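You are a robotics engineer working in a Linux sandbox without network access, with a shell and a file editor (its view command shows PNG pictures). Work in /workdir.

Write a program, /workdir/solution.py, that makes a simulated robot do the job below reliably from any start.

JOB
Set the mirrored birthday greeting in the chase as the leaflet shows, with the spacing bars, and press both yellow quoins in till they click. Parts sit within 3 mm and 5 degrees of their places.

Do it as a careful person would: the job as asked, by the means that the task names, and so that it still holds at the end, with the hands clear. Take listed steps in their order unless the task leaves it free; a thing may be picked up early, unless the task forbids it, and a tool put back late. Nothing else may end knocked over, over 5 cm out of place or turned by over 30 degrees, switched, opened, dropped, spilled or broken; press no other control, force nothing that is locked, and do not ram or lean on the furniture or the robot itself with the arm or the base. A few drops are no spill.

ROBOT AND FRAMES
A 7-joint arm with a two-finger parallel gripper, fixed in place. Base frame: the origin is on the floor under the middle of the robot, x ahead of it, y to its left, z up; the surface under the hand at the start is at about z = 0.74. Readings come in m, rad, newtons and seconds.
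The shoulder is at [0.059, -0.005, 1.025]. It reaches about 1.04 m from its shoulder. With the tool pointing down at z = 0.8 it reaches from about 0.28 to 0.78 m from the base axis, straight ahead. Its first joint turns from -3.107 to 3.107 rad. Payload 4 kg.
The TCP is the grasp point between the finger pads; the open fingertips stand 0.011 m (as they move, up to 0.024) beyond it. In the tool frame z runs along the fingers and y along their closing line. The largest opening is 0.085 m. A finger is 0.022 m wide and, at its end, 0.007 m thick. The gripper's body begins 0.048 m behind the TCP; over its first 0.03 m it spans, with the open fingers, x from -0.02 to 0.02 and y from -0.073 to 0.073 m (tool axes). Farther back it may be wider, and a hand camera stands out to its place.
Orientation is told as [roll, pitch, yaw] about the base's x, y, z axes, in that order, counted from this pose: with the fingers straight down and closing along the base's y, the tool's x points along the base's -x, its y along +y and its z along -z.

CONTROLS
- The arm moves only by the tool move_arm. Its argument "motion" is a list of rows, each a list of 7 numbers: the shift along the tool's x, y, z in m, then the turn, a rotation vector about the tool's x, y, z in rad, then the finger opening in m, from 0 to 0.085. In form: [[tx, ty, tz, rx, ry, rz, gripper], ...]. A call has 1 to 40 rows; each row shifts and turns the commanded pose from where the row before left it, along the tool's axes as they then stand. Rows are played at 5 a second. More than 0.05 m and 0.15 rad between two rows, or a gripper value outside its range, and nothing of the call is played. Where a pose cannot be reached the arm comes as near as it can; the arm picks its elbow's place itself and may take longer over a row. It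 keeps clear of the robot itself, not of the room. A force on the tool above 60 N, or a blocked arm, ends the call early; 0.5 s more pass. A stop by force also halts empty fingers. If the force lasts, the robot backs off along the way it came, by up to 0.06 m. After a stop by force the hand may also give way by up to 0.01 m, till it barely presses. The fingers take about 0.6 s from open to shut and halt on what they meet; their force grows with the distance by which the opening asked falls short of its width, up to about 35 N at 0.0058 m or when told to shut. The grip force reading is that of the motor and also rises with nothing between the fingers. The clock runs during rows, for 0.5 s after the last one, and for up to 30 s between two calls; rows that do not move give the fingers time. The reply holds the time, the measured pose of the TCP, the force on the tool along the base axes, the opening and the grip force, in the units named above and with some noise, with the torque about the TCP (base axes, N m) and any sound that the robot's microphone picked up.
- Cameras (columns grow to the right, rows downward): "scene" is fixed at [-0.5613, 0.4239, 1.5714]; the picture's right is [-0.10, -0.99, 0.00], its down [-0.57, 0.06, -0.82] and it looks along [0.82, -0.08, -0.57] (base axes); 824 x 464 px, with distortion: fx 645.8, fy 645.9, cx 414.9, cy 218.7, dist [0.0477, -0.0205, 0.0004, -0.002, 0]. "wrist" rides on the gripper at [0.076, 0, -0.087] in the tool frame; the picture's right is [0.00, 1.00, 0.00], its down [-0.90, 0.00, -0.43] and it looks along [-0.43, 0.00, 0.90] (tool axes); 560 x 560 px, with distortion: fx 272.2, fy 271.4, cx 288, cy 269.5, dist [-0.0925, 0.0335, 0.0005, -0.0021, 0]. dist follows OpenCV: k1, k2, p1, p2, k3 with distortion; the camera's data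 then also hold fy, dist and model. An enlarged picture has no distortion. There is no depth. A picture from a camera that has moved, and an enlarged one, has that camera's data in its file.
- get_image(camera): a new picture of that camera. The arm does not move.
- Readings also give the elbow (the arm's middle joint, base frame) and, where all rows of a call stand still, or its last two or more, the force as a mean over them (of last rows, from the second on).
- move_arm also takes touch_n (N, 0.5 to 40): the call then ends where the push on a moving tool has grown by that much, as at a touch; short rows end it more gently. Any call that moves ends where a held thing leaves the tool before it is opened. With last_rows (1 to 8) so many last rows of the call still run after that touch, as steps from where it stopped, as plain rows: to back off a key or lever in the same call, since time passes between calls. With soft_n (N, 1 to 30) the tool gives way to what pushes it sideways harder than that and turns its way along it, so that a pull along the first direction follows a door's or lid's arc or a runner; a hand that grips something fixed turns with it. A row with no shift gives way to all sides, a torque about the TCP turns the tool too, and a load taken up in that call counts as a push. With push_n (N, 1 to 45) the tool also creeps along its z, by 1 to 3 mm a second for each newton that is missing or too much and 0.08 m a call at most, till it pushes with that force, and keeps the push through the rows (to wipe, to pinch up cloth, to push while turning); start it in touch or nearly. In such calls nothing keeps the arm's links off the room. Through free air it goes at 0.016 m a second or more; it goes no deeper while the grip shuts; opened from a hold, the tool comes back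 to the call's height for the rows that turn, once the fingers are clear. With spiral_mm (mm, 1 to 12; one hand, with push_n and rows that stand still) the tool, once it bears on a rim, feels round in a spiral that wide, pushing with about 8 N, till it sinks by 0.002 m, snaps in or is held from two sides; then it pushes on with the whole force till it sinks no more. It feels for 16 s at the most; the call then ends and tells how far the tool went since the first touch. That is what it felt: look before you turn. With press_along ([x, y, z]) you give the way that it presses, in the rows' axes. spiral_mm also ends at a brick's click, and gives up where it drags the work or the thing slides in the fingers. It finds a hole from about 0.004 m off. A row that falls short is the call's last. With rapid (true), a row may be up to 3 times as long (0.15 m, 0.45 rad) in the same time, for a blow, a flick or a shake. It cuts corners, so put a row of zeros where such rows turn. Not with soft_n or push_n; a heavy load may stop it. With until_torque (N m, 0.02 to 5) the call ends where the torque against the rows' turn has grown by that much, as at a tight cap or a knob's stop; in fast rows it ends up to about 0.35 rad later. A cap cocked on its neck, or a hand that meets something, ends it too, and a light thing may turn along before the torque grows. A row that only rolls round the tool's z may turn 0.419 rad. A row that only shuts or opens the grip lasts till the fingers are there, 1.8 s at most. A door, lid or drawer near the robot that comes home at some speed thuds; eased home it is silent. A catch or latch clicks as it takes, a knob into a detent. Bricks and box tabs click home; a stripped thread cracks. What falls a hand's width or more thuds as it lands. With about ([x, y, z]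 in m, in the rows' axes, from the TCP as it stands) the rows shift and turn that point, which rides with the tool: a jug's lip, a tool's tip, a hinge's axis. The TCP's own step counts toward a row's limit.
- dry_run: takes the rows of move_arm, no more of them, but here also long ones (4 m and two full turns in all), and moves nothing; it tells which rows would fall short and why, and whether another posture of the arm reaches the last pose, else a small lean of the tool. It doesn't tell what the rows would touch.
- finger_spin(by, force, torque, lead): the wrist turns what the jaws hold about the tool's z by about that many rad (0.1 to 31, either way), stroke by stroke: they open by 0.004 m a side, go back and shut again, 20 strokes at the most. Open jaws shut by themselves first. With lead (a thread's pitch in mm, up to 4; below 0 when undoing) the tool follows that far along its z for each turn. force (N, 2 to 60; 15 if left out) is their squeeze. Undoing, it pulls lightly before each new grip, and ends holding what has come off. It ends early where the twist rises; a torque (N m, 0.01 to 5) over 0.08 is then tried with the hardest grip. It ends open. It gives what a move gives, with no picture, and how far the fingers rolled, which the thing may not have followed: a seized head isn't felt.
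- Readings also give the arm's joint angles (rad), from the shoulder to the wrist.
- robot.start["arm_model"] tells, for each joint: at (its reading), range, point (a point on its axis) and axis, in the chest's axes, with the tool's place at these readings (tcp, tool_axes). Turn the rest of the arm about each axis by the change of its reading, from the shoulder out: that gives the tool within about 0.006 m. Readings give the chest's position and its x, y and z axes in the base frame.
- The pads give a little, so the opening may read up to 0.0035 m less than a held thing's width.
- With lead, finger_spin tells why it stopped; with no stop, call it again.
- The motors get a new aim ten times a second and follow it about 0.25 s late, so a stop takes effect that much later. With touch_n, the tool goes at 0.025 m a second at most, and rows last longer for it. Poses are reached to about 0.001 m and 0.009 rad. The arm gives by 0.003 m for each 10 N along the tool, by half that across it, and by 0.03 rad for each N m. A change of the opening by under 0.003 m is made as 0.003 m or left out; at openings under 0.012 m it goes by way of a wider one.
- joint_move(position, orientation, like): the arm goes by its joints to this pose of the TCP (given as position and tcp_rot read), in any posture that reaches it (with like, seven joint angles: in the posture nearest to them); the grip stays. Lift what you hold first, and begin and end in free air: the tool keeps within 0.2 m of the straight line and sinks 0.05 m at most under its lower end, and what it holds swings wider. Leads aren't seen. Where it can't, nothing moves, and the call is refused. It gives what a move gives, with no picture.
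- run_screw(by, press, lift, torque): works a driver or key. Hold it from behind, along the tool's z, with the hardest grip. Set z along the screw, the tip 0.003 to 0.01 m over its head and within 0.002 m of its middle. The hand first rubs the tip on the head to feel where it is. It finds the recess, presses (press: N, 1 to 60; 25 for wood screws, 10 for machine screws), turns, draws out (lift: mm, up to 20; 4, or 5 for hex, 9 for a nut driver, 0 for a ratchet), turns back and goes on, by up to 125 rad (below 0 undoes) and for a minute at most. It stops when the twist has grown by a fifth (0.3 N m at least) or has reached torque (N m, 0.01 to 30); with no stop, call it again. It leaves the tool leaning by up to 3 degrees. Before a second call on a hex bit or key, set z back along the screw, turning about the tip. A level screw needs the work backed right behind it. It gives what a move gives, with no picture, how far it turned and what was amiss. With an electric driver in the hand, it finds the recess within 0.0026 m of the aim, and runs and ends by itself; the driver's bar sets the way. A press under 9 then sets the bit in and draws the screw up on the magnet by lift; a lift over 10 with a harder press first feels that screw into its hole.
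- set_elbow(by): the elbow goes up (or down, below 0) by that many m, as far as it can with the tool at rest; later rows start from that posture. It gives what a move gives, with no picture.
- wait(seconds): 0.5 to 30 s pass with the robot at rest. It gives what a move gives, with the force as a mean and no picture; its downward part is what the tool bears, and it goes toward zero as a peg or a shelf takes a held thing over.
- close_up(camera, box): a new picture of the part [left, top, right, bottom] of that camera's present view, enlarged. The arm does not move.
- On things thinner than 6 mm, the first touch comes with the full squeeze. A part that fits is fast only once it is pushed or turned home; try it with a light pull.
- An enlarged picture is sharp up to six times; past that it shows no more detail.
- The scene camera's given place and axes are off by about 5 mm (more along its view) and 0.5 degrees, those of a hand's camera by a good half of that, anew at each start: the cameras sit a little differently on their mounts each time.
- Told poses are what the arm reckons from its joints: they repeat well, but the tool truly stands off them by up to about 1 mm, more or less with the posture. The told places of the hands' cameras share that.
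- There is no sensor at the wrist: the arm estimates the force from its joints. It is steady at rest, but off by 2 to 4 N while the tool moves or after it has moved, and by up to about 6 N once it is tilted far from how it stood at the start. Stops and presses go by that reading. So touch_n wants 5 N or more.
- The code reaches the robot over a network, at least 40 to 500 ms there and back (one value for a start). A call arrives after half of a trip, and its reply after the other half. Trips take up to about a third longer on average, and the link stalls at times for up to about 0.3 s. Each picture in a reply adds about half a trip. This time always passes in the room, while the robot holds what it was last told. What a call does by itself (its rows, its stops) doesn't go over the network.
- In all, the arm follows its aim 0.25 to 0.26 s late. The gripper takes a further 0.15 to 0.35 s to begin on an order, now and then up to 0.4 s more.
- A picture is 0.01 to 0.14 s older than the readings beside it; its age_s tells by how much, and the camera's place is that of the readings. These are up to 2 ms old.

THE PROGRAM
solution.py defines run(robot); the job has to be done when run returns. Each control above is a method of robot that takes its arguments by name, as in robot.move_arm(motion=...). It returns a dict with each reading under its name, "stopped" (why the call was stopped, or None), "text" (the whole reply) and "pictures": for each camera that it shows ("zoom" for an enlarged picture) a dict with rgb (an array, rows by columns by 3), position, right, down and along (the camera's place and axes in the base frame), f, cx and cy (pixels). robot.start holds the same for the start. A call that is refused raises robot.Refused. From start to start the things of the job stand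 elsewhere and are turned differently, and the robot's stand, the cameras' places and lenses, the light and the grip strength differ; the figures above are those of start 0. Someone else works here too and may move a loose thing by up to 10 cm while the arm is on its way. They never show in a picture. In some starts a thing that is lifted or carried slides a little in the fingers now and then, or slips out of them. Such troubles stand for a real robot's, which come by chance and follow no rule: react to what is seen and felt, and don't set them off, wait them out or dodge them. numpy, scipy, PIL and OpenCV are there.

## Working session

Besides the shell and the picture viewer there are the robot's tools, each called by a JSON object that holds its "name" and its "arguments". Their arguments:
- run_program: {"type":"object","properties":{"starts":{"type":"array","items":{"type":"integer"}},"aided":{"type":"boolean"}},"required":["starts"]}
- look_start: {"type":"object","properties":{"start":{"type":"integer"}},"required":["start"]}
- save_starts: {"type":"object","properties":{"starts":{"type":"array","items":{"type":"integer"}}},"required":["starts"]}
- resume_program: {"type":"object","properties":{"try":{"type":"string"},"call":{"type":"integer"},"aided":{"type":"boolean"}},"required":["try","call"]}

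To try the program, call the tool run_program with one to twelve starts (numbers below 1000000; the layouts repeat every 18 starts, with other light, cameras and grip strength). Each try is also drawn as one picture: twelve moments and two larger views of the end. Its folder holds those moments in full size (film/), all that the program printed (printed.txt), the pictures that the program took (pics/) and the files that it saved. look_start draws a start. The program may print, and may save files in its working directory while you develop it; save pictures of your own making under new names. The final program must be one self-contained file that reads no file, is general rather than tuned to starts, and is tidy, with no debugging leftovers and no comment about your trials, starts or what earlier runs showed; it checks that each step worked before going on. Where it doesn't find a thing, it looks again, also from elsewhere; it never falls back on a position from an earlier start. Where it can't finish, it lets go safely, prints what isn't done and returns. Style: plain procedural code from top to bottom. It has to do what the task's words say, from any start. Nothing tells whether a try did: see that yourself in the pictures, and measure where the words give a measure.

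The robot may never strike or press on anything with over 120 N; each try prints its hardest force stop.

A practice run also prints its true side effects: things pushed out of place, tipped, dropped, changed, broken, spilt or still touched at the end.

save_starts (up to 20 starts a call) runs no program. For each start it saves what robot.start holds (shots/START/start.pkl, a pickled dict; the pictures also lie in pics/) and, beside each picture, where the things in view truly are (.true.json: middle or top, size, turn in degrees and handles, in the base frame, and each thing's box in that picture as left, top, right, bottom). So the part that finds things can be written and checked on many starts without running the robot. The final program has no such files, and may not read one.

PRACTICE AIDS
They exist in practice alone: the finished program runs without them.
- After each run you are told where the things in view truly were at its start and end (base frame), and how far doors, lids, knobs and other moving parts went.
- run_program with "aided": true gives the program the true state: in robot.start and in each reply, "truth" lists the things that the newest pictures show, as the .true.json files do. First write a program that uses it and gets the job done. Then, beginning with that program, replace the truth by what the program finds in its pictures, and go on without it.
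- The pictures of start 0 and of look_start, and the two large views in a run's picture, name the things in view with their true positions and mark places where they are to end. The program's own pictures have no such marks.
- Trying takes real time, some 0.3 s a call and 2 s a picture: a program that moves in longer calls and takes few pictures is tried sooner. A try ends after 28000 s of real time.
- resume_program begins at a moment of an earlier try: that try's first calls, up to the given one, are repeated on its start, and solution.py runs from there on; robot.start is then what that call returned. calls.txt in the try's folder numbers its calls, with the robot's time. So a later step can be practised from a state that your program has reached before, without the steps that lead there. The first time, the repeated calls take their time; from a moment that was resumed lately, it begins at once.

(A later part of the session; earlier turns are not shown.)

```bash
cd /workdir/dev && cat p3_search.py p4_arm.py p5_look.py
```

```text
# ---------------------------------------------------------------- searching pictures for things

CELL = 1.5 * MM
CHASE_FITS, SURE, PLAUSIBLE = 0.75, 0.55, 0.2  # merits of a fit


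def colour_map(view, colour, known):
    """How much each pixel has a colour, and which pixels are neither fingers nor one of the known boxes."""
    blur = 0.6 * MM * view["f"] / (view["pose"][1][2] - S["table"])
    image = cv2.GaussianBlur(view["image"], (0, 0), blur)
    if colour == "grey":
        slopes = np.gradient(np.log(image + 10), axis=(0, 1))
        value = ramp(norm(np.hypot(*slopes)) * blur, 0.008, 0.07)
    else:
        value = ramp(likeness(image, colour), 0.05, 0.7)
    return value, view["mask"] * uncovered(view, known)


def level_grid(middle, count, cell, height):
    ticks = (np.arange(count) - (count - 1) / 2) * cell
    return np.stack([*np.meshgrid(middle[0] + ticks, middle[1] + ticks), np.full((count, count), height)], -1)


def plan_of(views, maps, grid):
    """The mean of the views' colour maps at the points of a grid, where more than one view holds them."""
    total, count = np.zeros((2, *grid.shape[:2]), np.float32)
    for view, (value, unknown) in zip(views, maps):
        pixels = project(view, grid)
        total += sample(value * unknown, pixels) * framed(view, pixels)
        count += framed(view, pixels)
    return total / np.maximum(count, 1) * (count >= min(2, len(views)))


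def peaks(answer, least, width):
    return list(zip(*np.nonzero((answer > least) & (answer == cv2.dilate(answer, np.ones((width, width)))))))


def template(kind, R):
    """Weights that answer to the top of a level shape in a plan of its colour (of edges, if it is grey)."""
    half, drawn = SHAPES[kind]["half"][:2], SHAPES[kind]["drawn"]
    reach = np.ceil(abs(R[:2, :2]) @ half / CELL).astype(int) + 4

    def mask(polygons, width=0):
        canvas = np.zeros(2 * reach[::-1] + 1, np.uint8)
        corners = [np.int32((polygon @ R[:2, :2].T / CELL + reach) * 16) for polygon in polygons]
        if width:
            cv2.polylines(canvas, corners, True, 1, width, shift=4)
        else:
            cv2.fillPoly(canvas, corners, 1, shift=4)
        return np.float32(canvas / canvas.sum())

    def grown(length):
        return [oblong(-1, 1, -1, 1) * (half + length)]

    if SHAPES[kind]["colour"] == "grey":
        return 1.2 * (mask(grown(0) + drawn, 1) - mask(grown(-4 * MM) + grown(5 * MM), 1))
    return mask(grown(-CELL)) - 0.8 * mask(grown(4.5 * MM), 2)


def level_poses(kind, views, maps, middle, span, levels):
    """Rough poses of a bar or the chase in a square, the likeliest first."""
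    half, least, found, kept = SHAPES[kind]["half"], 0.1 if SHAPES[kind]["colour"] == "grey" else 0.25, [], []
    grids = [level_grid(middle, int(span / CELL), CELL, level + 2 * half[2]) for level in levels]
    plans = [(grid, plan) for grid in grids for plan in [plan_of(views, maps, grid)] if plan.sum() > 100]
    for angle in np.arange(0, np.pi, 4.5 * MM / norm(half)) if plans else ():
        weights = template(kind, about_z(angle))
        for grid, plan in plans:
            answer = cv2.filter2D(plan, -1, weights, borderType=cv2.BORDER_CONSTANT)
            found += [(answer[at], angle, grid[at] - half[2] * UP) for at in peaks(answer, least, 15)]
    for _, angle, centre in sorted(found, key=lambda guess: -guess[0]):
        if len(kept) < 5 and not any(norm(centre - other) < 8 * MM and abs(angle - its) < 0.15 for its, other in kept):
            kept.append((angle, centre))
    return [(about_z(angle + spin), centre) for angle, centre in kept for spin in (0, np.pi)[:1 + (kind == "chase")]]


def patches_of(views, maps, middle, span):
    """The middles of patches of a colour that have the size of a block, the strongest first."""
    grid = level_grid(middle, int(span / CELL), CELL, S["table"] + 0.02)
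    plan = cv2.morphologyEx(plan_of(views, maps, grid), cv2.MORPH_CLOSE, np.ones((9, 9)))
    broad = cv2.morphologyEx(cv2.GaussianBlur(plan, (0, 0), 4), cv2.MORPH_OPEN, np.ones((37, 37)))
    answer = cv2.GaussianBlur(cv2.morphologyEx(plan - broad, cv2.MORPH_OPEN, np.ones((5, 5))), (0, 0), 4)
    return [grid[at] for at in sorted(peaks(answer, 0.4, 13), key=lambda at: -answer[at])]


@lru_cache(maxsize=None)
def ways_to_lie(kind):
    """Turns in which a small part may lie, level or leaning; its unmarked spots so turned; their faces and areas."""
    shape, compass = SHAPES[kind], [about_z(step * np.pi / 12) for step in range(24)]
    leans = [LEVEL] + [turn(0.42 * about_z(step * np.pi / 3)[0]) for step in range(6)]
    turns = np.array([lean @ R for lean in leans for R in compass]
                     + [R @ turn(axis * np.pi) for axis in (X / 2, Y / 2, X) for R in compass], np.float32)
    on_same_face = (shape["normals"] @ shape["normals"].T > 0).sum(0)
    area = np.prod(shape["half"]) / (abs(shape["normals"]) @ shape["half"]) / on_same_face
    plain = (shape["normals"][:, 2] < 1) | (sample(shape["stamp"], on_stamp(shape["spots"][None]))[0] < 0.4)
    return turns, turns @ np.float32(shape["spots"][plain].T), np.float32(shape["normals"][plain].T * area[plain])


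def small_poses(kinds, views, maps, middle, highest):
    """Rough kinds and poses of a small part near a point: those that explain most of its colour in the views."""
    cell, size, play = 2.5 * MM, 24, 9
    heights = np.arange(S["table"] + 7 * MM, highest + 0.02, 3.5 * MM)
    gains = dict.fromkeys(kinds, 0)
    for view, (value, unknown) in zip(views, maps):
        ray, gain = np.float32(unit(view["pose"][1] - middle)), (2 * value - 1) * unknown
        plans = np.array([sample(gain, project(view, level_grid(middle, size + play - 1, cell, z))) for z in heights])
        windows = np.lib.stride_tricks.sliding_window_view(plans, (size, size), (1, 2)).reshape(-1, size * size)
        for kind in gains:
            turns, spots, faces = ways_to_lie(kind)
            flattened = spots[:, :2] - spots[:, 2:] * (ray[:2] / ray[2])[:, None]
            at = np.clip(flattened / cell + size / 2, 0, size - 1).astype(int)
            index = (np.arange(len(turns))[:, None] * size + at[:, 1]) * size + at[:, 0]
            shown = np.bincount(index.ravel(), np.maximum(ray @ turns @ faces, 0).ravel(), len(turns) * size * size)
            gains[kind] = gains[kind] + np.float32(shown.reshape(len(turns), -1)) @ windows.T
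    centres = np.array([level_grid(middle, play, cell, z) for z in heights]).reshape(-1, 3)
    found = []
    for kind, gain in gains.items():
        turns = ways_to_lie(kind)[0]
        foot = centres[:, 2] - (abs(turns[:, 2]) @ SHAPES[kind]["half"])[:, None]
        gain = gain * (foot > S["table"] - 3 * MM) * (foot < highest + 3 * MM)
        for group in (turns[:, 2, 2] > 0.95, abs(turns[:, 2, 2] - 0.9) < 0.05, turns[:, 2, 2] < 0.5):
            i, j = np.unravel_index(np.argmax(gain * group[:, None]), gain.shape)
            found.append((gain[i, j], kind, (turn(turn_vector(turns[i])), centres[j])))
    return [guess[1:] for guess in sorted(found, key=lambda guess: -guess[0])[:5]]


def is_upright(kind, R):
    return max(R[2] @ twin[:, 2] for twin in SHAPES[kind]["same"]) > 0.72


def in_view(kind, pose, views):
    """The share of a thing's corners that at least two of the views frame."""
    corners = corners_of(body(kind, pose))
    return (sum(framed(view, project(view, corners)) for view in views) >= min(2, len(views))).mean()


def agreement(kind, pose, views, boxes):
    return match(kind, pose, views, boxes) * ramp(misfit(kind, pose, views, boxes), 0.55, 0.0)


def appraised(kind, pose, views, radii, boxes, held_by=FREE):
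    """A thing fitted to the views, with its merit from 0 to 1; lying the right way up is the likelier case."""
    boxes = near(boxes, pose[1], SHAPES[kind]["half"].max() + 0.03)
    if kind == "silver bar" and held_by is FREE:  # its top alone doesn't tell how it is rolled
        across = unit(np.cross(UP, pose[0][:, 0]))
        pose = np.c_[pose[0][:, 0], across, np.cross(pose[0][:, 0], across)], pose[1]
        held_by = stiffness([0.02, 0.02, 0.02, 1e-3, 1, 1], pose[0])
    pose = fit(kind, pose, views, radii, held_by, boxes)
    merit = agreement(kind, pose, views, boxes)
    merit *= 1.0 if is_upright(kind, pose[0]) else 0.93 if pose[0][2, 2] > -0.7 else 0.85
    merit *= ramp(bottom(body(kind, pose)) - S["table"], -0.012, -0.005) * ramp(in_view(kind, pose, views), 0.2, 0.7)
    return {"kind": kind, "pose": pose, "merit": merit}


def is_sure(thing):
    """A bare or narrow face also fits a part of a larger block, so it has to fit better to convince."""
    plain = thing["kind"] == "I" or not is_upright(thing["kind"], thing["pose"][0])
    return thing["merit"] > SURE + 0.1 * plain


def best_of(things):
    return max(things, key=lambda thing: thing["merit"])


def reconsidered(thing, kinds, views, boxes):
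    """The best reading of a box that was found: of all the kinds, and their turns, that would about fill it."""
    (R, centre), shape = thing["pose"], SHAPES[thing["kind"]]
    close, readings = near(boxes, centre, shape["half"].max() + 0.03), []
    for kind in sorted({thing["kind"], *kinds}):
        for Q in SHAPES[kind]["turns"]:
            change = abs(Q) @ SHAPES[kind]["half"] - shape["half"]
            if SHAPES[kind]["colour"] == shape["colour"] and abs(change).max() < 2.8 * MM:
                readings.append((misfit(kind, (R @ Q, centre), views, close) + 10 * norm(change), kind, R @ Q))
    readings.sort(key=lambda reading: reading[0])
    return best_of([thing] + [appraised(kind, (Q, centre), views, NEAR, boxes) for _, kind, Q in readings[:4]])


def identified(guesses, kinds, views, boxes):
    """The best thing that comes of some rough kinds and poses."""
    things = []
    for kind, pose in guesses:
        things.append(appraised(kind, pose, views, WIDE, boxes))
        if is_sure(things[-1]):
            break
    thing = best_of(things)
    return reconsidered(thing, kinds, views, boxes) if thing["merit"] > 0.1 else thing


def bodies(things):
    return [body(thing["kind"], thing["pose"]) for thing in things]


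def overlaps(kind, pose, boxes, depth=3 * MM):
    return bool(boxes) and gaps([body(kind, pose, False)], boxes).min() < -depth


def search(kinds, views, middle, span, levels, fixtures, known):
    """Things of these kinds in a square, apart from the known ones; fixtures and known things are boxes."""
    found = []
    for colour in ("red", "brown", "yellow", "wood", "grey"):
        wanted, tried = sorted({kind for kind in kinds if SHAPES[kind]["colour"] == colour}), []
        for _ in range(2 if colour in ("wood", "yellow") else 1) if wanted else ():
            maps = [colour_map(view, colour, known + bodies(filter(is_sure, found))) for view in views]
            if "bar" in wanted[0]:
                groups = [[(wanted[0], pose) for pose in level_poses(wanted[0], views, maps, middle, span, levels)]]
            else:
                points = [point for point in patches_of(views, maps, middle, span)
                          if not near(S["tall"], point, 5 * MM) and all(norm(point - other) > 0.01 for other in tried)]
                tried += points
                groups = (small_poses(wanted, views, maps, point, max(levels)) for point in points)
            for guesses in filter(None, groups):
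                found.append(identified(guesses, wanted, views, fixtures + known + bodies(filter(is_sure, found))))
    return found


def without_clashes(things, boxes):
    """The plausible things, the best first, but for those that would stand inside a better one or a box."""
    kept = []
    for thing in sorted(things, key=lambda thing: -thing["merit"]):
        if thing["merit"] > PLAUSIBLE and not overlaps(thing["kind"], thing["pose"], boxes + bodies(kept), 4 * MM):
            kept.append(thing)
    return kept


def near(boxes, point, distance):
    return [box for box in boxes if norm(np.maximum(abs((point - box[1]) @ box[0]) - box[2], 0)) < distance]


def find_mats(views, middle, span):
    cell = span / 400
    grid = level_grid(middle, 400, cell, S["table"] + MAT)
    plan = plan_of(views, [colour_map(view, "green", []) for view in views], grid)
    green = cv2.morphologyEx(np.uint8(plan > 0.55), cv2.MORPH_OPEN, np.ones((3, 3)))
    green = cv2.morphologyEx(green, cv2.MORPH_CLOSE, np.ones((int(0.045 / cell),) * 2))
    contours, mats = cv2.findContours(green, cv2.RETR_EXTERNAL, cv2.CHAIN_APPROX_SIMPLE)[0], []
    for contour in sorted(contours, key=cv2.contourArea, reverse=True):
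        centre, size, angle = cv2.minAreaRect(contour)
        if cv2.contourArea(contour) * cell ** 2 > 0.008 and max(size) * cell < 0.33:
            mats.append((about_z(np.radians(angle)), grid[0, 0] + [*np.multiply(centre, cell), -MAT / 2],
                         np.array([*np.multiply(size, cell / 2) + 4 * MM, MAT / 2])))
    return mats[:2]


def raised_points(views):
    """Features that two views share, where they stand well above the table."""
    sift, features, points = cv2.SIFT_create(contrastThreshold=0.015), [], []
    for view in views:
        keys, codes = sift.detectAndCompute(np.uint8(view["image"].mean(-1)), view["mask"])
        rays = np.c_[(cv2.KeyPoint_convert(keys) - view["centre"]) / view["f"], np.ones(len(keys))]
        features.append((view["pose"][1], unit(rays @ view["pose"][0].T), codes))
    for (a, rays_a, codes_a), (b, rays_b, codes_b) in combinations(features, 2):
        for best, second in cv2.BFMatcher().knnMatch(codes_a, codes_b, k=2):
            u, v = rays_a[best.queryIdx], rays_b[best.trainIdx]
            lengths = np.linalg.lstsq(np.c_[u, -v], b - a, rcond=None)[0]
            p, q = a + lengths[0] * u, b + lengths[1] * v
            if best.distance < 0.8 * second.distance and norm(p - q) < 4 * MM and 0.04 < p[2] - S["table"] < 0.3:
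                points.append(p)
    return np.array(points).reshape(-1, 3)


def find_leaflet(views):
    """A list of one box round the leaflet and its stand, from the plane of its print; empty if there is none."""
    points, dice = raised_points(views), np.random.default_rng(0)
    if len(points) < 12:
        return []
    trios = points[dice.integers(len(points), size=(400, 3))]
    normals = unit(np.cross(trios[:, 1] - trios[:, 0], trios[:, 2] - trios[:, 0]))
    close = (abs(points @ normals.T - (trios[:, 0] * normals).sum(-1)) < 4 * MM) & (norm(normals[:, :2]) > 0.6)
    points = points[close[:, np.argmax(close.sum(0))]]
    points = points[norm(points - np.median(points, axis=0)) < 0.35]
    if len(points) < 12 or np.std(points[:, 2]) < 5 * MM:
        return []
    normal = np.linalg.svd(points - points.mean(0), full_matrices=False)[2][2]
    normal *= np.sign(normal[2])
    across = unit(np.cross(UP, normal))
    pose = np.c_[across, np.cross(normal, across), normal], points.mean(0)
    low, high = np.percentile((points - pose[1]) @ across, [1, 99])
    foot = (S["table"] - pose[1][2]) / pose[0][2, 1]
    spare = max(0.03, (0.47 - high + low) / 2)
< truncated 16 characters >between(pose, [low - spare, foot, -0.15], [high + spare, foot + 0.33, 5 * MM])]


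# ---------------------------------------------------------------- moving the arm

SHOULDER = np.array([0.06, 0.0, 1.025])
UPPER_ARM, FOREARM, HAND = 0.4208, 0.3143, 0.3095
CLEAR = 0.05  # the hand and its load travel this far over the table


def call(control, **arguments):
    """Runs a control of the arm and takes in its readings.  False if it was refused or stopped."""
    try:
        reply = S["reply"] = getattr(S["robot"], control)(**arguments)
    except S["robot"].Refused as reason:
        print(f"The robot refused {control}: {reason}")
        S["aim"] = S["tool"]
        return False
    S["tool"] = S["aim"] = tool_pose(reply)
    heard = str(reply.get("heard"))  # a quoin snaps as it locks, and pops if it comes free again
    S["locked"] = max(S["locked"] + heard.count("snap") - heard.count("pop"), 0)
    if S["held"] and reply["width"] < S["held"]["width"] - 6 * MM:
        lose_load()
    return not reply["stopped"]


def lose_load():
    """Notes that the load has left the fingers, and where it is likely to lie now."""
    kind, (R, centre) = S["held"]["kind"], joined(S["tool"], S["held"]["pose"])
    print(f"The {name_of(kind)} slipped out of the fingers.")
    S["things"].append({"kind": kind, "pose": (R, centre * [1, 1, 0] + (S["table"] + 0.017) * UP), "merit": SURE})
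    S["held"] = None


def tool_pose(reply):
    return Rotation.from_euler("xyz", reply["tcp_rot"]).as_matrix() @ DOWN, np.array(reply["position"], float)


def tool_axes(heading, lean=(0, 0, 0)):
    return turn(lean) @ about_z(heading) @ DOWN


def heading_of(R):
    q = Rotation.from_matrix(R @ DOWN).as_quat()
    return wrap(2 * np.arctan2(q[2], q[3]))


def lean_of(R):
    return turn_vector(R @ DOWN @ about_z(-heading_of(R)))


def outward(point):
    return unit((point - SHOULDER) * [1, 1, 0])


def bearing(point):
    return np.arctan2(*outward(point)[1::-1])


def wrist_turn(pose, slack=0.0):
    """The angle of the last joint at a pose of the tool, with the elbow up; None if the pose is out of reach."""
    wrist = pose[1] - HAND * pose[0][:, 2] - SHOULDER
    distance, toward = norm(wrist), unit(wrist)
    if distance > 0.727 - slack or norm(wrist[:2]) < 0.22 + slack or distance < 0.3 + slack:
        return None
    along = (UPPER_ARM ** 2 - FOREARM ** 2 + distance ** 2) / (2 * distance)
    forearm = unit(wrist - along * toward - np.sqrt(UPPER_ARM ** 2 - along ** 2) * unit(UP - toward[2] * toward))
    hinge = np.cross(forearm, pose[0][:, 2])
    if not -0.33 + 5 * slack < forearm @ pose[0][:, 2] < 0.96 - 2 * slack or hinge @ np.cross(UP, toward) < 0:
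        return None
    return np.arctan2(hinge @ pose[0][:, 0], -hinge @ pose[0][:, 1])


def awkwardness(pose):
    """A cost that grows as the last joint nears its stop; None if the pose is out of reach."""
    angle = wrist_turn(pose, 0.008)
    return None if angle is None else 0.03 * abs(angle) + 0.4 * ramp(abs(angle), 2.6, 3.1)


def line(start, end, step=0.033, angle=0.14, laps=0):
    """Poses at most a row apart, after the start and up to the end; laps adds full turns about the vertical."""
    heading, leans = heading_of(start[0]), (lean_of(start[0]), lean_of(end[0]))
    swing = wrap(heading_of(end[0]) - heading) + 2 * np.pi * laps
    count = np.ceil(max(1, norm(end[1] - start[1]) / step, (abs(swing) + norm(leans[1] - leans[0])) / angle))
    return [(tool_axes(heading + t * swing, leans[0] + t * (leans[1] - leans[0])), start[1] + t * (end[1] - start[1]))
            for t in np.arange(1, count + 1) / count]


def play(poses, rest=0, **options):
    """Runs the tool through poses.  False if it was stopped, fell short or lost its load."""
    poses, held = list(poses) + [poses[-1]] * rest, S["held"]
    for first in range(0, len(poses), 40):
        batch = poses[first:first + 40]
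        rows = [[*map(float, (q - p) @ R), *map(float, turn_vector(R.T @ Q)), float(S["opening"])]
                for (R, p), (Q, q) in zip([S["aim"]] + batch, batch)]
        if not call("move_arm", motion=rows, **options) or S["held"] is not held or not is_at(batch[-1], 0.01, 0.05):
            return False
        (R, p), (Q, q) = batch[-1], S["tool"]  # rows start from the pose last asked for; the reading only tempers that
        trust = 0.3 + 0.7 * ramp(norm(q - p), 1.5 * MM, 3 * MM)
        S["aim"] = turn(trust * turn_vector(Q @ R.T)) @ R, p + trust * (q - p)
    return True


def is_at(pose, distance, angle):
    return norm(S["tool"][1] - pose[1]) < distance and norm(turn_vector(S["tool"][0].T @ pose[0])) < angle


def move(pose, step=0.033, **options):
    return play(line(S["tool"], pose, step), **options)


def set_fingers(opening):
    S["opening"] = np.clip(opening, 0, OPEN)
    play([S["aim"]], rest=2)
    return S["reply"]["width"]


def clearance(pose, opening, boxes):
    """The least room between the hand and some boxes; its body is given more than its fingers."""
    return (gaps(hand_boxes(pose, opening), boxes).min(1) - 4 * MM * (np.arange(12) > 7)).min()


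def moving_boxes(pose):
    held = S["held"]
    if held:
        return hand_boxes(pose, held["width"]) + [body(held["kind"], joined(pose, held["pose"]))]
    return hand_boxes(pose, S["opening"])


def lifted(pose):
    """The pose, raised till the hand and its load pass over everything that lies on the table."""
    lowest = min(centre[2] - abs(R[2]) @ half for R, centre, half in moving_boxes(pose))
    return shifted(pose, max(0.0, S["table"] + CLEAR - lowest) * UP)


def is_passable(pose, slack=0.0):
    return wrist_turn(pose, slack) is not None and (
        not S["tall"] or gaps(moving_boxes(pose), S["tall"]).min() > 4 * MM + slack)


def best_line(start, end, last_joint):
    """The line between two poses that keeps the last joint best within its range, and that joint's final angle."""
    options = []
    for laps in (0, -1, 1):
        poses = line(start, end, laps=laps)
        angles = [wrist_turn(pose) for pose in poses]
        track = np.unwrap([last_joint] + [angle for angle in angles if angle is not None])
        options.append((max(abs(track[-1]) - 3.05, 0) + 0.05 * abs(track[-1] - track[0]), poses, track[-1]))
    return min(options, key=lambda option: option[0])[1:]


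def detours(start, end):
    """Lists of poses to go by.  A load goes low and over a mat; else the hand draws in, away from the leaflet."""
    yield []
    upright = [(tool_axes(heading_of(R)), p) for R, p in (start, end)]
    for mat in sorted(S["mats"], key=lambda mat: norm(mat[1] - start[1]) + norm(mat[1] - end[1])) if S["held"] else ():
        for share, (first, last) in product((0.0, 0.3, 0.6, 1.0), product(*zip((start, end), upright))):
            yield [shifted(pose, share * (mat[1] - pose[1]) * [1, 1, 0]) for pose in (first, last)]
    for pull in (0.06, 0.14):
        yield [(R, p - pull * outward(p) * ramp(norm((p - SHOULDER)[:2]), 0.25, 0.5)) for R, p in (start, end)]
    yield [(R, SHOULDER + 0.45 * outward(p) + 0.05 * UP) for R, p in upright]


def route(goal):
    """Poses that lead up from the tool, across to the goal past the leaflet, and down to it; None if there are none."""
    start, end = lifted(S["tool"]), lifted(goal)
    for corners in detours(start, end):
        across, last_joint = [start], S["reply"]["joint angles"][6]
        for corner in corners + [end]:
            poses, last_joint = best_line(across[-1], corner, last_joint)
            across += [lifted(pose) for pose in poses]
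        if all(is_passable(pose) for pose in across[1:-1]):
            return line(S["tool"], start, 0.015) + across + line(end, goal, 0.02)
    return None


def travel(goal, rest=0):
    poses, held = route(goal), S["held"]
    if poses is None or not play(poses, rest):
        return False
    _, shoulder, swivel, *_ = S["reply"]["joint angles"]
    if abs(np.sin(swivel) * np.sin(shoulder)) > 0.25:
        call("set_elbow", by=0.3)
    return S["held"] is held


def rise():
    """Draws the hand up between the planes of its pads, till it is clear of the things on the table."""
    return move(shifted(S["tool"], (lifted(S["tool"])[1] - S["tool"][1])[2] * way_up(S["tool"])), 0.008)


def way_up(pose):
    """The steepest direction along the pads, of a length that gains one unit of height."""
    way = UP - pose[0][2, 1] * pose[0][:, 1]
    return way / way[2]


def reach_down(pose, opening):
    """Brings the empty fingers to a pose from above.  False, with the hand drawn back, if they meet something."""
    S["opening"] = opening
    above = shifted(pose, (S["table"] + 0.036 - min(map(bottom, finger_boxes(pose, opening)))) * way_up(pose))
    if above[1][2] < pose[1][2] + 0.012:
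        above = shifted(pose, 0.012 * way_up(pose))
    if not travel(above):
        return False
    if abs(S["reply"]["width"] - opening) > MM:
        set_fingers(opening)
    if move(pose, 3 * MM, touch_n=7):
        return True
    rise()
    return False


# ---------------------------------------------------------------- looking round

def snap(points):
    """An enlarged picture from the hand's camera that frames the points."""
    lens = S["lens"]
    local = (np.array(points) - S["tool"][1]) @ S["tool"][0] - CAMERA_AT
    matrix = np.array([[lens["f"], 0, lens["cx"]], [0, lens["f"], lens["cy"]], [0, 0, 1]])
    pixels = cv2.projectPoints(local @ CAMERA_AXES, np.zeros(3), np.zeros(3), matrix, lens.get("dist"))[0][:, 0]
    size = min(lens["rgb"].shape[:2])
    pixels = np.clip(pixels, 0, size)
    half = max(size / 12, np.ptp(pixels, axis=0).max() / 2)
    middle = np.clip((pixels.min(0) + pixels.max(0)) / 2, half, size - half)
    reply = S["robot"].close_up(camera="wrist", box=[int(round(edge)) for edge in (*middle - half, *middle + half)])
    opening = (S["held"] or S["reply"])["width"]
    return view_of(reply["pictures"]["zoom"], finger_boxes(S["tool"], opening))


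def viewpoint(target, distance, heading, side, ahead=0.12, lean=0.0):
    """A pose of the tool whose camera has the target in view, from one side; it leans as far as reach asks for."""
    axis = np.cross(outward(target), UP)
    for more in sorted(np.arange(-0.5, 0.85, 0.1), key=abs):
        for flip in (1, -1):
            R = tool_axes(heading + np.pi * (flip < 0), (lean + more) * axis)
            pose = R, target - R @ (distance * np.array([-ahead, flip * side, 1]) + CAMERA_AT)
            if is_passable(pose, 0.01) and lifted(pose)[1][2] < pose[1][2] + 0.01:
                return lifted(pose)
    return None


def look(target, span, distance, stations):
    """Pictures of a square round the target, one from each station: the heading and offsets of a viewpoint."""
    views, S["opening"] = [], OPEN
    for station in stations:
        pose = viewpoint(target, distance, *station)
        if pose and travel(pose, rest=2):
            views.append(snap([target + sign * axis * span / 2 for axis in pose[0].T[:2] for sign in (-1, 1)]))
    return views


def pair(heading, side):
    return [(heading, -side), (heading, side)]


def sweep(angles, reach, lean):
    """Wide pictures of the table at some bearings from the robot."""
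    views = []
    for angle in angles:
        target = SHOULDER * X + reach * about_z(angle)[:, 0] + S["table"] * UP
        views += look(target, 1.2, 0.48, [(angle + np.pi, 0.0, 0.0, lean)])
    return views


def overview(reach):
    """Finds the mats and the leaflet.  Gives the pictures of the table, or none if they show no mat."""
    views = sweep(np.linspace(-1.0, 1.45, 8), reach, 0.4)
    if not views:
        return []
    S["white"] = np.median([table_tint(view) for view in views], axis=0)
    mats = find_mats(views, 0.4 * X + 0.1 * Y, 1.9)
    if not mats:
        return []
    S["mats"] = mats
    beyond = sweep(bearing(between_mats()) + np.linspace(0.45, -0.45, 4), 0.88, 0.8)
    S["tall"] = find_leaflet(views + beyond) or S["tall"]
    return views


def between_mats():
    return np.mean([mat[1] for mat in S["mats"]], axis=0)


def beside(pose):
    """A pose of the chase and others beside it, since a fit can take one edge of a wall for the other."""
    return [shifted(pose, pose[0] @ shift) for shift in level_shifts(0.007, 0.014)]


def find_chase(views, middle, span):
    """Rough poses that the chase may have in a square, the likeliest first."""
    maps = [colour_map(view, "grey", []) for view in views]
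    poses = [fit("chase", pose, views, (8, 6, *WIDE), LYING)
             for pose in level_poses("chase", views, maps, middle, span, [S["table"]])]
    merits = np.array([agreement("chase", pose, views, []) for pose in poses])
    return [poses[index] for index in np.argsort(-merits) if merits[index] > max(0.04, 0.4 * merits.max())]


def feel_level(point, heading):
    """The height of a surface that was seen at a point: as the fingers feel it, if they find it about there."""
    touching = tool_axes(heading), point + fingertip(0.03) * UP
    if not reach_down(shifted(touching, 4 * MM * UP), 0.03):
        return point[2]
    met = not move(shifted(touching, -6 * MM * UP), MM, touch_n=6)
    felt = S["tool"][1][2] - fingertip(S["reply"]["width"])
    rise()
    return felt if met and abs(felt - point[2]) < 2 * MM else point[2]


def gauge(rough):
    """Measures the empty chase, sets the camera's mounting right by it, and takes the height of the table by touch."""
    middle, base = rough[1], bearing(rough[1])
    views = look(middle, 0.28, 0.27, pair(base - 1.2, 0.4) + [(base + np.pi, 0.0, 0.12, 0.5)] + pair(base + 1.2, 0.4))
    if len(views) < 3:
        return False
    for start, spin in product(beside(rough), (0, np.pi)):
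        S["chase"] = calibrate((start[0] @ about_z(spin), start[1]), NO_SHIFT, views, ROUGH, UPRIGHT)
        if match("chase", S["chase"], views) > CHASE_FITS:
            break
    else:
        return False
    heading = work_heading()
    for spin in (np.pi, 0):
        views += look(S["chase"][1], 0.26, 0.17, pair(heading + spin, 0.3))
    seen = calibrate(S["chase"], S["mount"], views, NEAR, UPRIGHT)
    S["table"] = feel_level(seen[1] + (FLOOR - WALL / 2) * UP, heading) - FLOOR
    S["chase"] = calibrate(laid_flat("chase", seen, S["table"]), S["mount"], views, NEAR, LYING)
    S["mats"] = [(R, centre * [1, 1, 0] + (S["table"] + MAT / 2) * UP, half) for R, centre, half in S["mats"]]
    return match("chase", S["chase"], views) > CHASE_FITS


def work_heading():
    """The heading of the tool along the rows that suits the arm and keeps the camera off the leaflet."""
    R, centre = S["chase"]
    options = []
    for heading in np.arctan2(R[1, 0], R[0, 0]) + np.array([0, np.pi]):
        poses = [(tool_axes(heading), centre + R @ [*corner, 0.025]) for corner in oblong(-0.09, 0.09, -0.05, 0.05)]
        costs = [awkwardness(pose) if is_passable(pose, 0.008) else 2 for pose in poses]
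        options.append((sum(costs), heading))
    return min(options)[1]
```

```bash
cd /workdir/dev && cat p6_things.py p7_grip.py
```

```text
# ---------------------------------------------------------------- keeping track of the parts

def fixtures():
    return chase_boxes(S["chase"]) + S["mats"]


def obstacles(point, distance, apart=None):
    """The table and the boxes of all else near a point, apart from one thing."""
    table = LEVEL, (S["table"] - 0.1) * UP, np.array([2, 2, 0.1])
    others = bodies(thing for thing in S["things"] if thing is not apart)
    return [table] + near(fixtures() + S["tall"] + others, point, distance)


def in_chase(pose):
    return joined(inverse(S["chase"]), pose)


def is_over_chase(point):
    return all(abs((point - S["chase"][1]) @ S["chase"][0])[:2] < SHAPES["chase"]["half"][:2])


def follow_chase(pose):
    """Takes a new pose of the chase; what lies in it goes along."""
    change = joined(pose, inverse(S["chase"]))
    for thing in S["things"]:
        if is_over_chase(thing["pose"][1]):
            thing["pose"] = joined(change, thing["pose"])
    S["chase"] = pose


def laid_flat(kind, pose, level):
    R, centre = pose
    upward = np.argmax(abs(R[2]))
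    return (turn_between(R[:, upward] * np.sign(R[2, upward]), UP) @ R,
            centre * [1, 1, 0] + (level + SHAPES[kind]["half"][upward]) * UP)


def refitted(thing, kinds, views, span):
    """A thing as new views show it.  In the chase it most likely lies flat on the floor."""
    kind, pose = thing["kind"], thing["pose"]
    boxes = fixtures() + bodies(other for other in S["things"] if other is not thing)
    hemmed_in = all(near(boxes, pose[1] + side * 0.012 * pose[0][:, 1], MM) for side in (-1, 1))
    if kind == "brown bar" and hemmed_in and misfit(kind, pose, views, boxes) < 0.35:
        return thing  # deep between the rows its colour shows, but hardly its edges
    free = appraised(kind, pose, views, WIDE, boxes)
    if is_over_chase(pose[1]):
        starts = [laid_flat(kind, start, S["table"] + FLOOR) for start in (pose, free["pose"])]
        flat = best_of(appraised(kind, start, views, NEAR, boxes, LYING) for start in starts)
        if flat["merit"] > max(free["merit"] - 0.08, 0.4):
            return dict(flat, merit=flat["merit"] + 0.2)
        clearest = best_of(appraised(kind, starts[0], [view], NEAR, boxes, LYING) for view in views)
        if clearest["merit"] > max(free["merit"] + 0.15, 0.6):
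            return clearest  # glare on the floor spoils the other views
    elif span > 1.5 * thing.get("span", span) and free["merit"] > 0.3 and norm(free["pose"][1] - pose[1]) < 5 * MM:
        return thing  # it hasn't moved, and was seen better before
    return dict(reconsidered(free, kinds, views, boxes) if free["merit"] > 0.1 else free, span=span)


def revise(views, middle, span):
    """Brings the list of things up to date with some views of a square."""
    kinds = [kind for kind, holder in zip(KIT, holders()) if is_over_chase(middle) or not holder]
    kept, again = [], []
    for thing in S["things"]:
        centre = thing["pose"][1]
        seen = (len(views) > 1 and in_view(thing["kind"], thing["pose"], views) > 0.7
                and abs(centre - middle)[:2].max() < span / 2 and is_over_chase(centre) <= is_over_chase(middle))
        (again if seen else kept).append(refitted(thing, kinds, views, span) if seen else thing)
    if len(views) > 1:
        sure = list(filter(is_sure, again))
        kept = [thing for thing in kept if not overlaps(thing["kind"], thing["pose"], bodies(sure), 4 * MM)]
        known = kept + sure
        kinds = [kind for kind in kinds if "bar" not in kind
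                 or not any(thing["kind"] == kind and thing["merit"] > 0.4 for thing in known)]
        levels = [FLOOR, FLOOR + 0.023] if is_over_chase(middle) else [0, MAT]
        again += search(kinds, views, middle, span, S["table"] + np.array(levels), fixtures(), bodies(known))
    S["things"] = kept + without_clashes(again, fixtures() + S["tall"] + bodies(kept))


def scan(middle, span):
    base = bearing(middle)
    stations = pair(base - np.pi / 2, 0.3) * int(span > 0.4) + pair(base + np.pi, 0.3)[::-1]
    revise(look(middle, span, 0.9 * span, stations), middle, span)


def examine(lead):
    """Looks closely at where a thing should be, from more sides while its face is in doubt.  Gives what lies there."""
    (R, centre), shape = lead["pose"], SHAPES[lead["kind"]]
    along = R[:, int(lead["kind"] == "red bar")]
    heading = bearing(centre) + np.pi + wrap(2 * (np.arctan2(along[1], along[0]) - bearing(centre))) / 2
    span, views = 0.1 + 2 * shape["half"].max(), []
    for stations in (pair(heading, 0.42), pair(heading + np.pi / 2, 0.7), pair(heading, 0.8)):
        views += look(centre, span, 0.1 + 0.62 * span, stations)
        revise(views, centre, span)
        there = [thing for thing in S["things"]
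                 if SHAPES[thing["kind"]]["colour"] == shape["colour"] and norm(thing["pose"][1] - centre) < span / 5]
        if not there:
            scan(centre, span + 0.2)
            return None
        thing = min(there, key=lambda thing: norm(thing["pose"][1] - centre))
        facing = [unit(view["pose"][1] - centre) @ thing["pose"][0][:, 2] for view in views]
        if len(views) > 1 and is_sure(thing) and (max(facing) > 0.45 or "bar" in thing["kind"]):
            return thing
    return thing if len(views) > 1 and thing["merit"] > 0.35 else None


def search_areas():
    """Squares that cover the table round the mats and the chase: wide ones first, then closer ones."""
    middles, close = [mat[1] for mat in S["mats"]] + [S["chase"][1]], []
    for shift in level_shifts(0.18):
        close += [middle + shift for middle in middles if not near(S["tall"], middle + shift, MM)
                  and all(norm(middle + shift - other) > 0.12 for other in close)]
    return [(middle, 0.56) for middle in middles[:-1]] + [(middle, 0.3) for middle in close]


def may_be(thing, kind):
    """Whether a thing is of a kind, or is a block that has to be turned up to be read."""
    unread = thing["kind"] in TYPE and turns_left(thing["kind"], thing["pose"][0]) > 0
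    return thing["kind"] == kind or kind in TYPE and unread


def promise(thing, kind):
    """How much a thing is worth a close look for a kind: first those taken for it, then the blocks most in doubt."""
    if thing["kind"] == kind:
        return 1 + thing["merit"]
    in_doubt = may_be(thing, kind) or kind in TYPE and thing["kind"] in TYPE and thing["merit"] < 0.68
    return 1 - abs(thing["merit"] - 0.48) if in_doubt and thing["merit"] > 0.33 else 0


def find(kind):
    """A loose part that may be of this kind, just seen from close by; None if there is none on the table."""
    examined = []
    for area in [None] + search_areas():
        if area:
            scan(*area)
        for _ in KIT:
            leads = [thing for thing in loose_things()
                     if promise(thing, kind) and all(norm(thing["pose"][1] - point) > 8 * MM for point in examined)]
            if not leads:
                break
            lead = max(leads, key=lambda thing: promise(thing, kind))
            examined.append(lead["pose"][1])
            thing = examine(lead)
            if thing and may_be(thing, kind):
                return thing
    return None


def inspect_chase():
    """Measures the chase and what lies in it.  False if the chase isn't to be found."""
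    for _ in range(3):
        middle, boxes = S["chase"][1], bodies(S["things"])
        views = look(middle, 0.27, 0.25, pair(work_heading(), 0.3))
        fits = (fit("chase", start, views, WIDE, LYING, boxes) for start in beside(S["chase"]))
        pose = len(views) > 1 and next((pose for pose in fits if match("chase", pose, views, boxes) > CHASE_FITS), None)
        if pose:
            follow_chase(pose)
            before, count = list(S["things"]), sum(map(bool, holders()))
            revise(views, pose[1], 0.27)
            if sum(map(bool, holders())) < count:
                S["things"] = before
                revise(views + look(pose[1], 0.27, 0.25, pair(work_heading() + np.pi, 0.3)), pose[1], 0.27)
            return True
        for pose in find_chase(look(middle, 0.5, 0.45, pair(bearing(middle) + np.pi, 0.3)), middle, 0.5)[:1]:
            follow_chase(pose)
    return False


# ---------------------------------------------------------------- taking a part and laying it aside

def turns_left(kind, R):
    """How many quarter turns a part is from lying the right way up."""
    return round(1 - max(R[2] @ twin[:, 2] for twin in SHAPES[kind]["same"]))


def grips(kind, pose):
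    """Ways to hold a part, the most natural first: a cost, the pose of the tool, and the load that it then has."""
    half, upward, found = SHAPES[kind]["half"], np.argmax(abs(pose[0][2])), []
    top = np.sign(pose[0][2, upward]) * LEVEL[upward]
    for across, sign, pitch in product(range(3), (1, -1), either_way(0.26, 0.52, 0.79, 1.05)):
        if across == upward or half[across] > 0.03:
            continue
        relief = SHAPES[kind]["relief"] * (across == 2)
        along, width, y = 3 - upward - across, 2 * half[across] + relief, sign * LEVEL[across]
        z = turn(pitch * y) @ -top
        axes = np.c_[np.cross(y, z), y, z]
        for offset, depth in product(either_way(0.004, 0.02, 0.038), np.array([10, 8, 6.5, 5, 3, 1.5, 0, -1.4]) * MM):
            tip = (half[upward] - depth) * top + offset * LEVEL[along] + relief / 2 * UP
            bite = depth + 0.009 * abs(np.sin(pitch))
            if abs(offset) > half[along] - 3 * MM or bite < 4.9 * MM:
                continue
            grip = axes, tip - fingertip(width) * z
            load = inverse(grip)
            end_hidden = "bar" in kind and not 0.018 < load[1][0] + half[along] * np.cos(pitch) < 0.105
            cost = (0.5 * abs(pitch) + (3 if kind == "silver bar" else 0.3) * abs(offset) / half[along]
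                    + 60 * max(0.01 - bite, 0) + 0.6 * end_hidden + 0.3 * (width > 0.04))
            found += [(cost + 2 * abs(roll), grip, tip, roll * LEVEL[along],
                       {"kind": kind, "pose": load, "width": width, "askew": abs(roll)})
                      for roll in either_way(0.15, 0.3, 0.4)]
    for cost, grip, tip, roll, held in sorted(found, key=lambda option: option[0]):
        yield cost, joined(pose, joined((turn(roll), tip - turn(roll) @ tip), grip)), held


def best_grip(thing, use):
    """The pose, opening and load of the best grip on a thing for which use(load) has a plan; None if there is none."""
    boxes, own = obstacles(thing["pose"][1], 0.25, thing), [body(thing["kind"], thing["pose"])]
    least, best = np.inf, None
    for cost, pose, held in grips(thing["kind"], thing["pose"]):
        if cost > least:
            break
        strain = awkwardness(pose)
        if strain is None or wrist_turn(shifted(pose, 0.05 * UP), 3 * MM) is None:
            continue
        shut = clearance(pose, held["width"], boxes)
        if shut < MM:
            continue
        room, opening = max((min(shut, clearance(pose, held["width"] + spare, boxes + own)) + spare / 100,
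                             held["width"] + spare) for spare in (0.018, 0.012, 0.006))
        cost += strain + 0.5 * ramp(room, 5 * MM, MM) + 0.3 * sum(
            norm(pose[1] - p) < 8 * MM and norm(turn_vector(R.T @ pose[0])) < 0.1 for R, p in S["missed"])
        plan = room > MM and cost < least and use(held)
        if plan and cost + plan[0] < least:
            least, best = cost + plan[0], (pose, opening, held)
    return best


def as_felt(held, width):
    """A load, rolled over if it is a bar whose width between the fingers shows that it lies on another face."""
    (R, centre), half = held["pose"], SHAPES[held["kind"]]["half"]
    rolled = R @ turn(np.pi / 2 * LEVEL[np.argmax(half)])
    other = 2 * half[np.argmax(abs(rolled[1]))]
    if "bar" in held["kind"] and abs(width - other) < abs(width - held["width"]) - 0.5 * MM:
        return dict(held, pose=(rolled, centre), width=other)
    return held


def pick(thing, pose, opening, held):
    """Takes a thing and lifts it.  False, with the hand empty, if it wasn't there as expected."""
    if reach_down(pose, opening):
        width = set_fingers(0)
        held = as_felt(held, width)
        if -4.5 * MM < width - held["width"] < 2 * MM + 0.014 * held["askew"]:
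            S["things"] = [other for other in S["things"] if other is not thing]
            S["held"] = held
            rise()
            return bool(S["held"])
        set_fingers(opening)
        rise()
    print(f"The grip on the {name_of(held['kind'])} missed.")
    S["missed"].append(pose)
    return False


def load_view():
    kind, pose = S["held"]["kind"], joined(S["tool"], S["held"]["pose"])
    return snap(corners_of((*pose, SHAPES[kind]["half"] + 0.025)))


def check_load(view):
    """Measures how the load sits in the fingers.  False if the picture doesn't show it clearly."""
    held, tool = S["held"], S["tool"]
    kind, pose = held["kind"], joined(tool, held["pose"])
    boxes = near(fixtures() + bodies(S["things"]), pose[1], 0.12)
    held_by = stiffness([0.01, 0.001, 0.003, 0.005, 0.15, 0.02], tool[0])
    tip, fits = fingertip(held["width"]) * UP, []
    for pitch, shift in product(either_way(0.07, 0.2, 0.4), either_way(0.006, 0.012)):
        slid = joined((turn(pitch * Y), tip - turn(pitch * Y) @ tip + shift * X), held["pose"])
        fitted = fit(kind, joined(tool, slid), [view], WIDE if fits else WIDE[4:], held_by, boxes)
        doubt = 0.3 * ramp(roughness(kind, fitted, [view], boxes), 0.2, 0.5) + 0.04 * bool(pitch or shift)
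        fits.append((agreement(kind, fitted, [view], boxes) - doubt, fitted))
        if fits[-1][0] > 0.7 and "bar" not in kind:
            break
    merit, pose = max(fits, key=lambda option: option[0])
    if merit > 0.3:
        held["pose"] = joined(inverse(tool), pose)
    return merit > 0.3


def check_load_turned():
    """The same with the hand turned, for when glare washes out the load's colour."""
    R, point = S["tool"]
    turned = [(tool_axes(heading_of(R) + spin), point + 0.02 * UP) for spin in (1.0, -1.0)]
    return any(S["held"] and is_passable(pose, 0.008) and travel(pose, rest=1) and check_load(load_view())
               for pose in turned)


def free_spots(but):
    """Points on the mats with their costs, the freest and handiest first."""
    others, spots = bodies(S["things"]) + S["tall"], []
    for (R, centre, half), x, y in product(S["mats"], *[np.linspace(-1, 1, 7)] * 2):
        point = centre + R @ ((half - [0.03, 0.03, 0]) * [x, y, 1])
        crowding = sum(0.15 * len(near(others, point, distance)) for distance in (0.03, 0.05, 0.08))
        stretch = abs(norm((point - SHOULDER)[:2]) - 0.56)
        if all(norm(point - other) > 0.04 for other in but):
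            spots.append((crowding + 2 * stretch + 0.5 * norm(point - S["tool"][1]), point))
    return sorted(spots, key=lambda spot: spot[0])


def releases(held, turns):
    """Poses over a spot from which a load settles that many quarter turns from the right way up; with their falls.

    A bar can't be turned about its length between the fingers, so it is let go tipped, and topples the rest of the
    way.  A block that has swivelled in the fingers may be let go on an edge.
    """
    kind, half, grip = held["kind"], SHAPES[held["kind"]]["half"], inverse(held["pose"])
    table, topples = [(LEVEL, -0.1 * UP, np.array([1, 1, 0.1]))], "bar" in kind
    tips = either_way(0.75) if topples else either_way(0.12, 0.24) if held is S["held"] else [0]
    for tip, up in product(tips, (*LEVEL, *-LEVEL)):
        flat = turn_between(up, UP) if up[2] >= 0 else turn(np.pi * X)
        R, toppling = flat @ turn(tip * (LEVEL[np.argmax(half)] if topples else grip[0][:, 1])), topples and tip != 0
        if turns_left(kind, flat) == turns and abs(flat[2]) @ half < 0.02 and (R @ grip[0])[2, 2] < -0.4:
            lying = R, abs(R[2]) @ half * UP
            room = clearance(joined(lying, grip), held["width"] + (0.003 if toppling else 0.008), table)
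            if toppling or room > MM:
                fall = max(0.5 * MM - room, 0) + 6 * MM * S["topples"] * toppling
                yield shifted(lying, fall * UP), fall


def rest_for(held, turns, spots):
    """A cost, a pose of the tool and a spot for laying a load down that many quarter turns from the right way up.

    A part on its side is best laid facing across the arm, since the wrist can lean that way for the next turn.
    """
    kind, grip = held["kind"], inverse(held["pose"])
    for (lying, fall), (cost, spot) in product(releases(held, turns), spots[:25]):
        boxes = [box for box in obstacles(spot, 0.25) if box[1][2] + box[2][2] > spot[2] + MM]
        parts = [joined((about_z(step * np.pi / 6), spot), lying) for step in range(12)]
        strains = [(strain + 0.7 * abs(part[0][:, 2] @ outward(spot)), step) for step, part in enumerate(parts)
                   for strain in [awkwardness(joined(part, grip))] if strain is not None]
        for strain, step in sorted(strains):
            pose = joined(parts[step], grip)
            if (wrist_turn(shifted(pose, 0.05 * UP), 5 * MM) is not None and is_on_mat(body(kind, parts[step]))
                    and (not boxes or not overlaps(kind, parts[step], boxes, -8 * MM)
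                         and clearance(pose, held["width"] + 0.012, boxes) > 2 * MM)):
                return 0.3 * (cost - spots[0][0]) + strain + 200 * fall, pose, spot
    return None


def is_on_mat(box):
    return any((abs((corners_of(box) - centre) @ R)[:, :2] < half[:2] - 4 * MM).all() for R, centre, half in S["mats"])


def let_go(level):
    """Opens the fingers as far as there is room, so that the load settles on a level, and draws them up."""
    held, S["held"] = S["held"], None
    pose = joined(S["tool"], held["pose"])
    boxes = obstacles(pose[1], 0.15)
    spares = [spare for spare in (0.012, 0.007) if clearance(S["tool"], held["width"] + spare, boxes) > 0.5 * MM]
    set_fingers(held["width"] + max(spares, default=0.003))
    S["things"].append({"kind": held["kind"], "pose": laid_flat(held["kind"], pose, level), "merit": SURE})
    S["topples"] += "bar" in held["kind"] and abs(pose[0][2]).max() < 0.85
    rise()


def lay_aside():
    """Lays the load on a free spot of a mat, as nearly the right way up as the grip allows."""
    blocked = []
    while S["held"]:
        check_load(load_view())
        spots = free_spots(blocked)
        plan = next(filter(None, (rest_for(S["held"], turns, spots) for turns in range(3))), None)
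        if plan and len(blocked) < 4:
            blocked.append(plan[2])
            if not travel(shifted(plan[1], 0.03 * UP)):
                continue
            move(shifted(plan[1], -2.5 * MM * UP), 2 * MM, touch_n=6)
            if S["tool"][1][2] > plan[1][1][2] + 5 * MM:
                rise()
                continue
        else:
            move(shifted(S["tool"], (S["table"] - min(map(bottom, moving_boxes(S["tool"])))) * UP), 2 * MM, touch_n=6)
        if S["held"]:
            let_go(S["table"] + MAT)


def take(thing, use):
    """Picks a thing up for a use, or else so that it can be laid down better.  None if no grip is free."""
    turns, spots = turns_left(thing["kind"], thing["pose"][0]), free_spots([])
    uses = [use] * bool(use and not turns) + [
        lambda held, left=left: rest_for(held, left, spots) for left in range(max(turns - 1, 0), turns + 1)]
    grip = next(filter(None, (best_grip(thing, use) for use in uses)), None)
    return grip and pick(thing, *grip)
```

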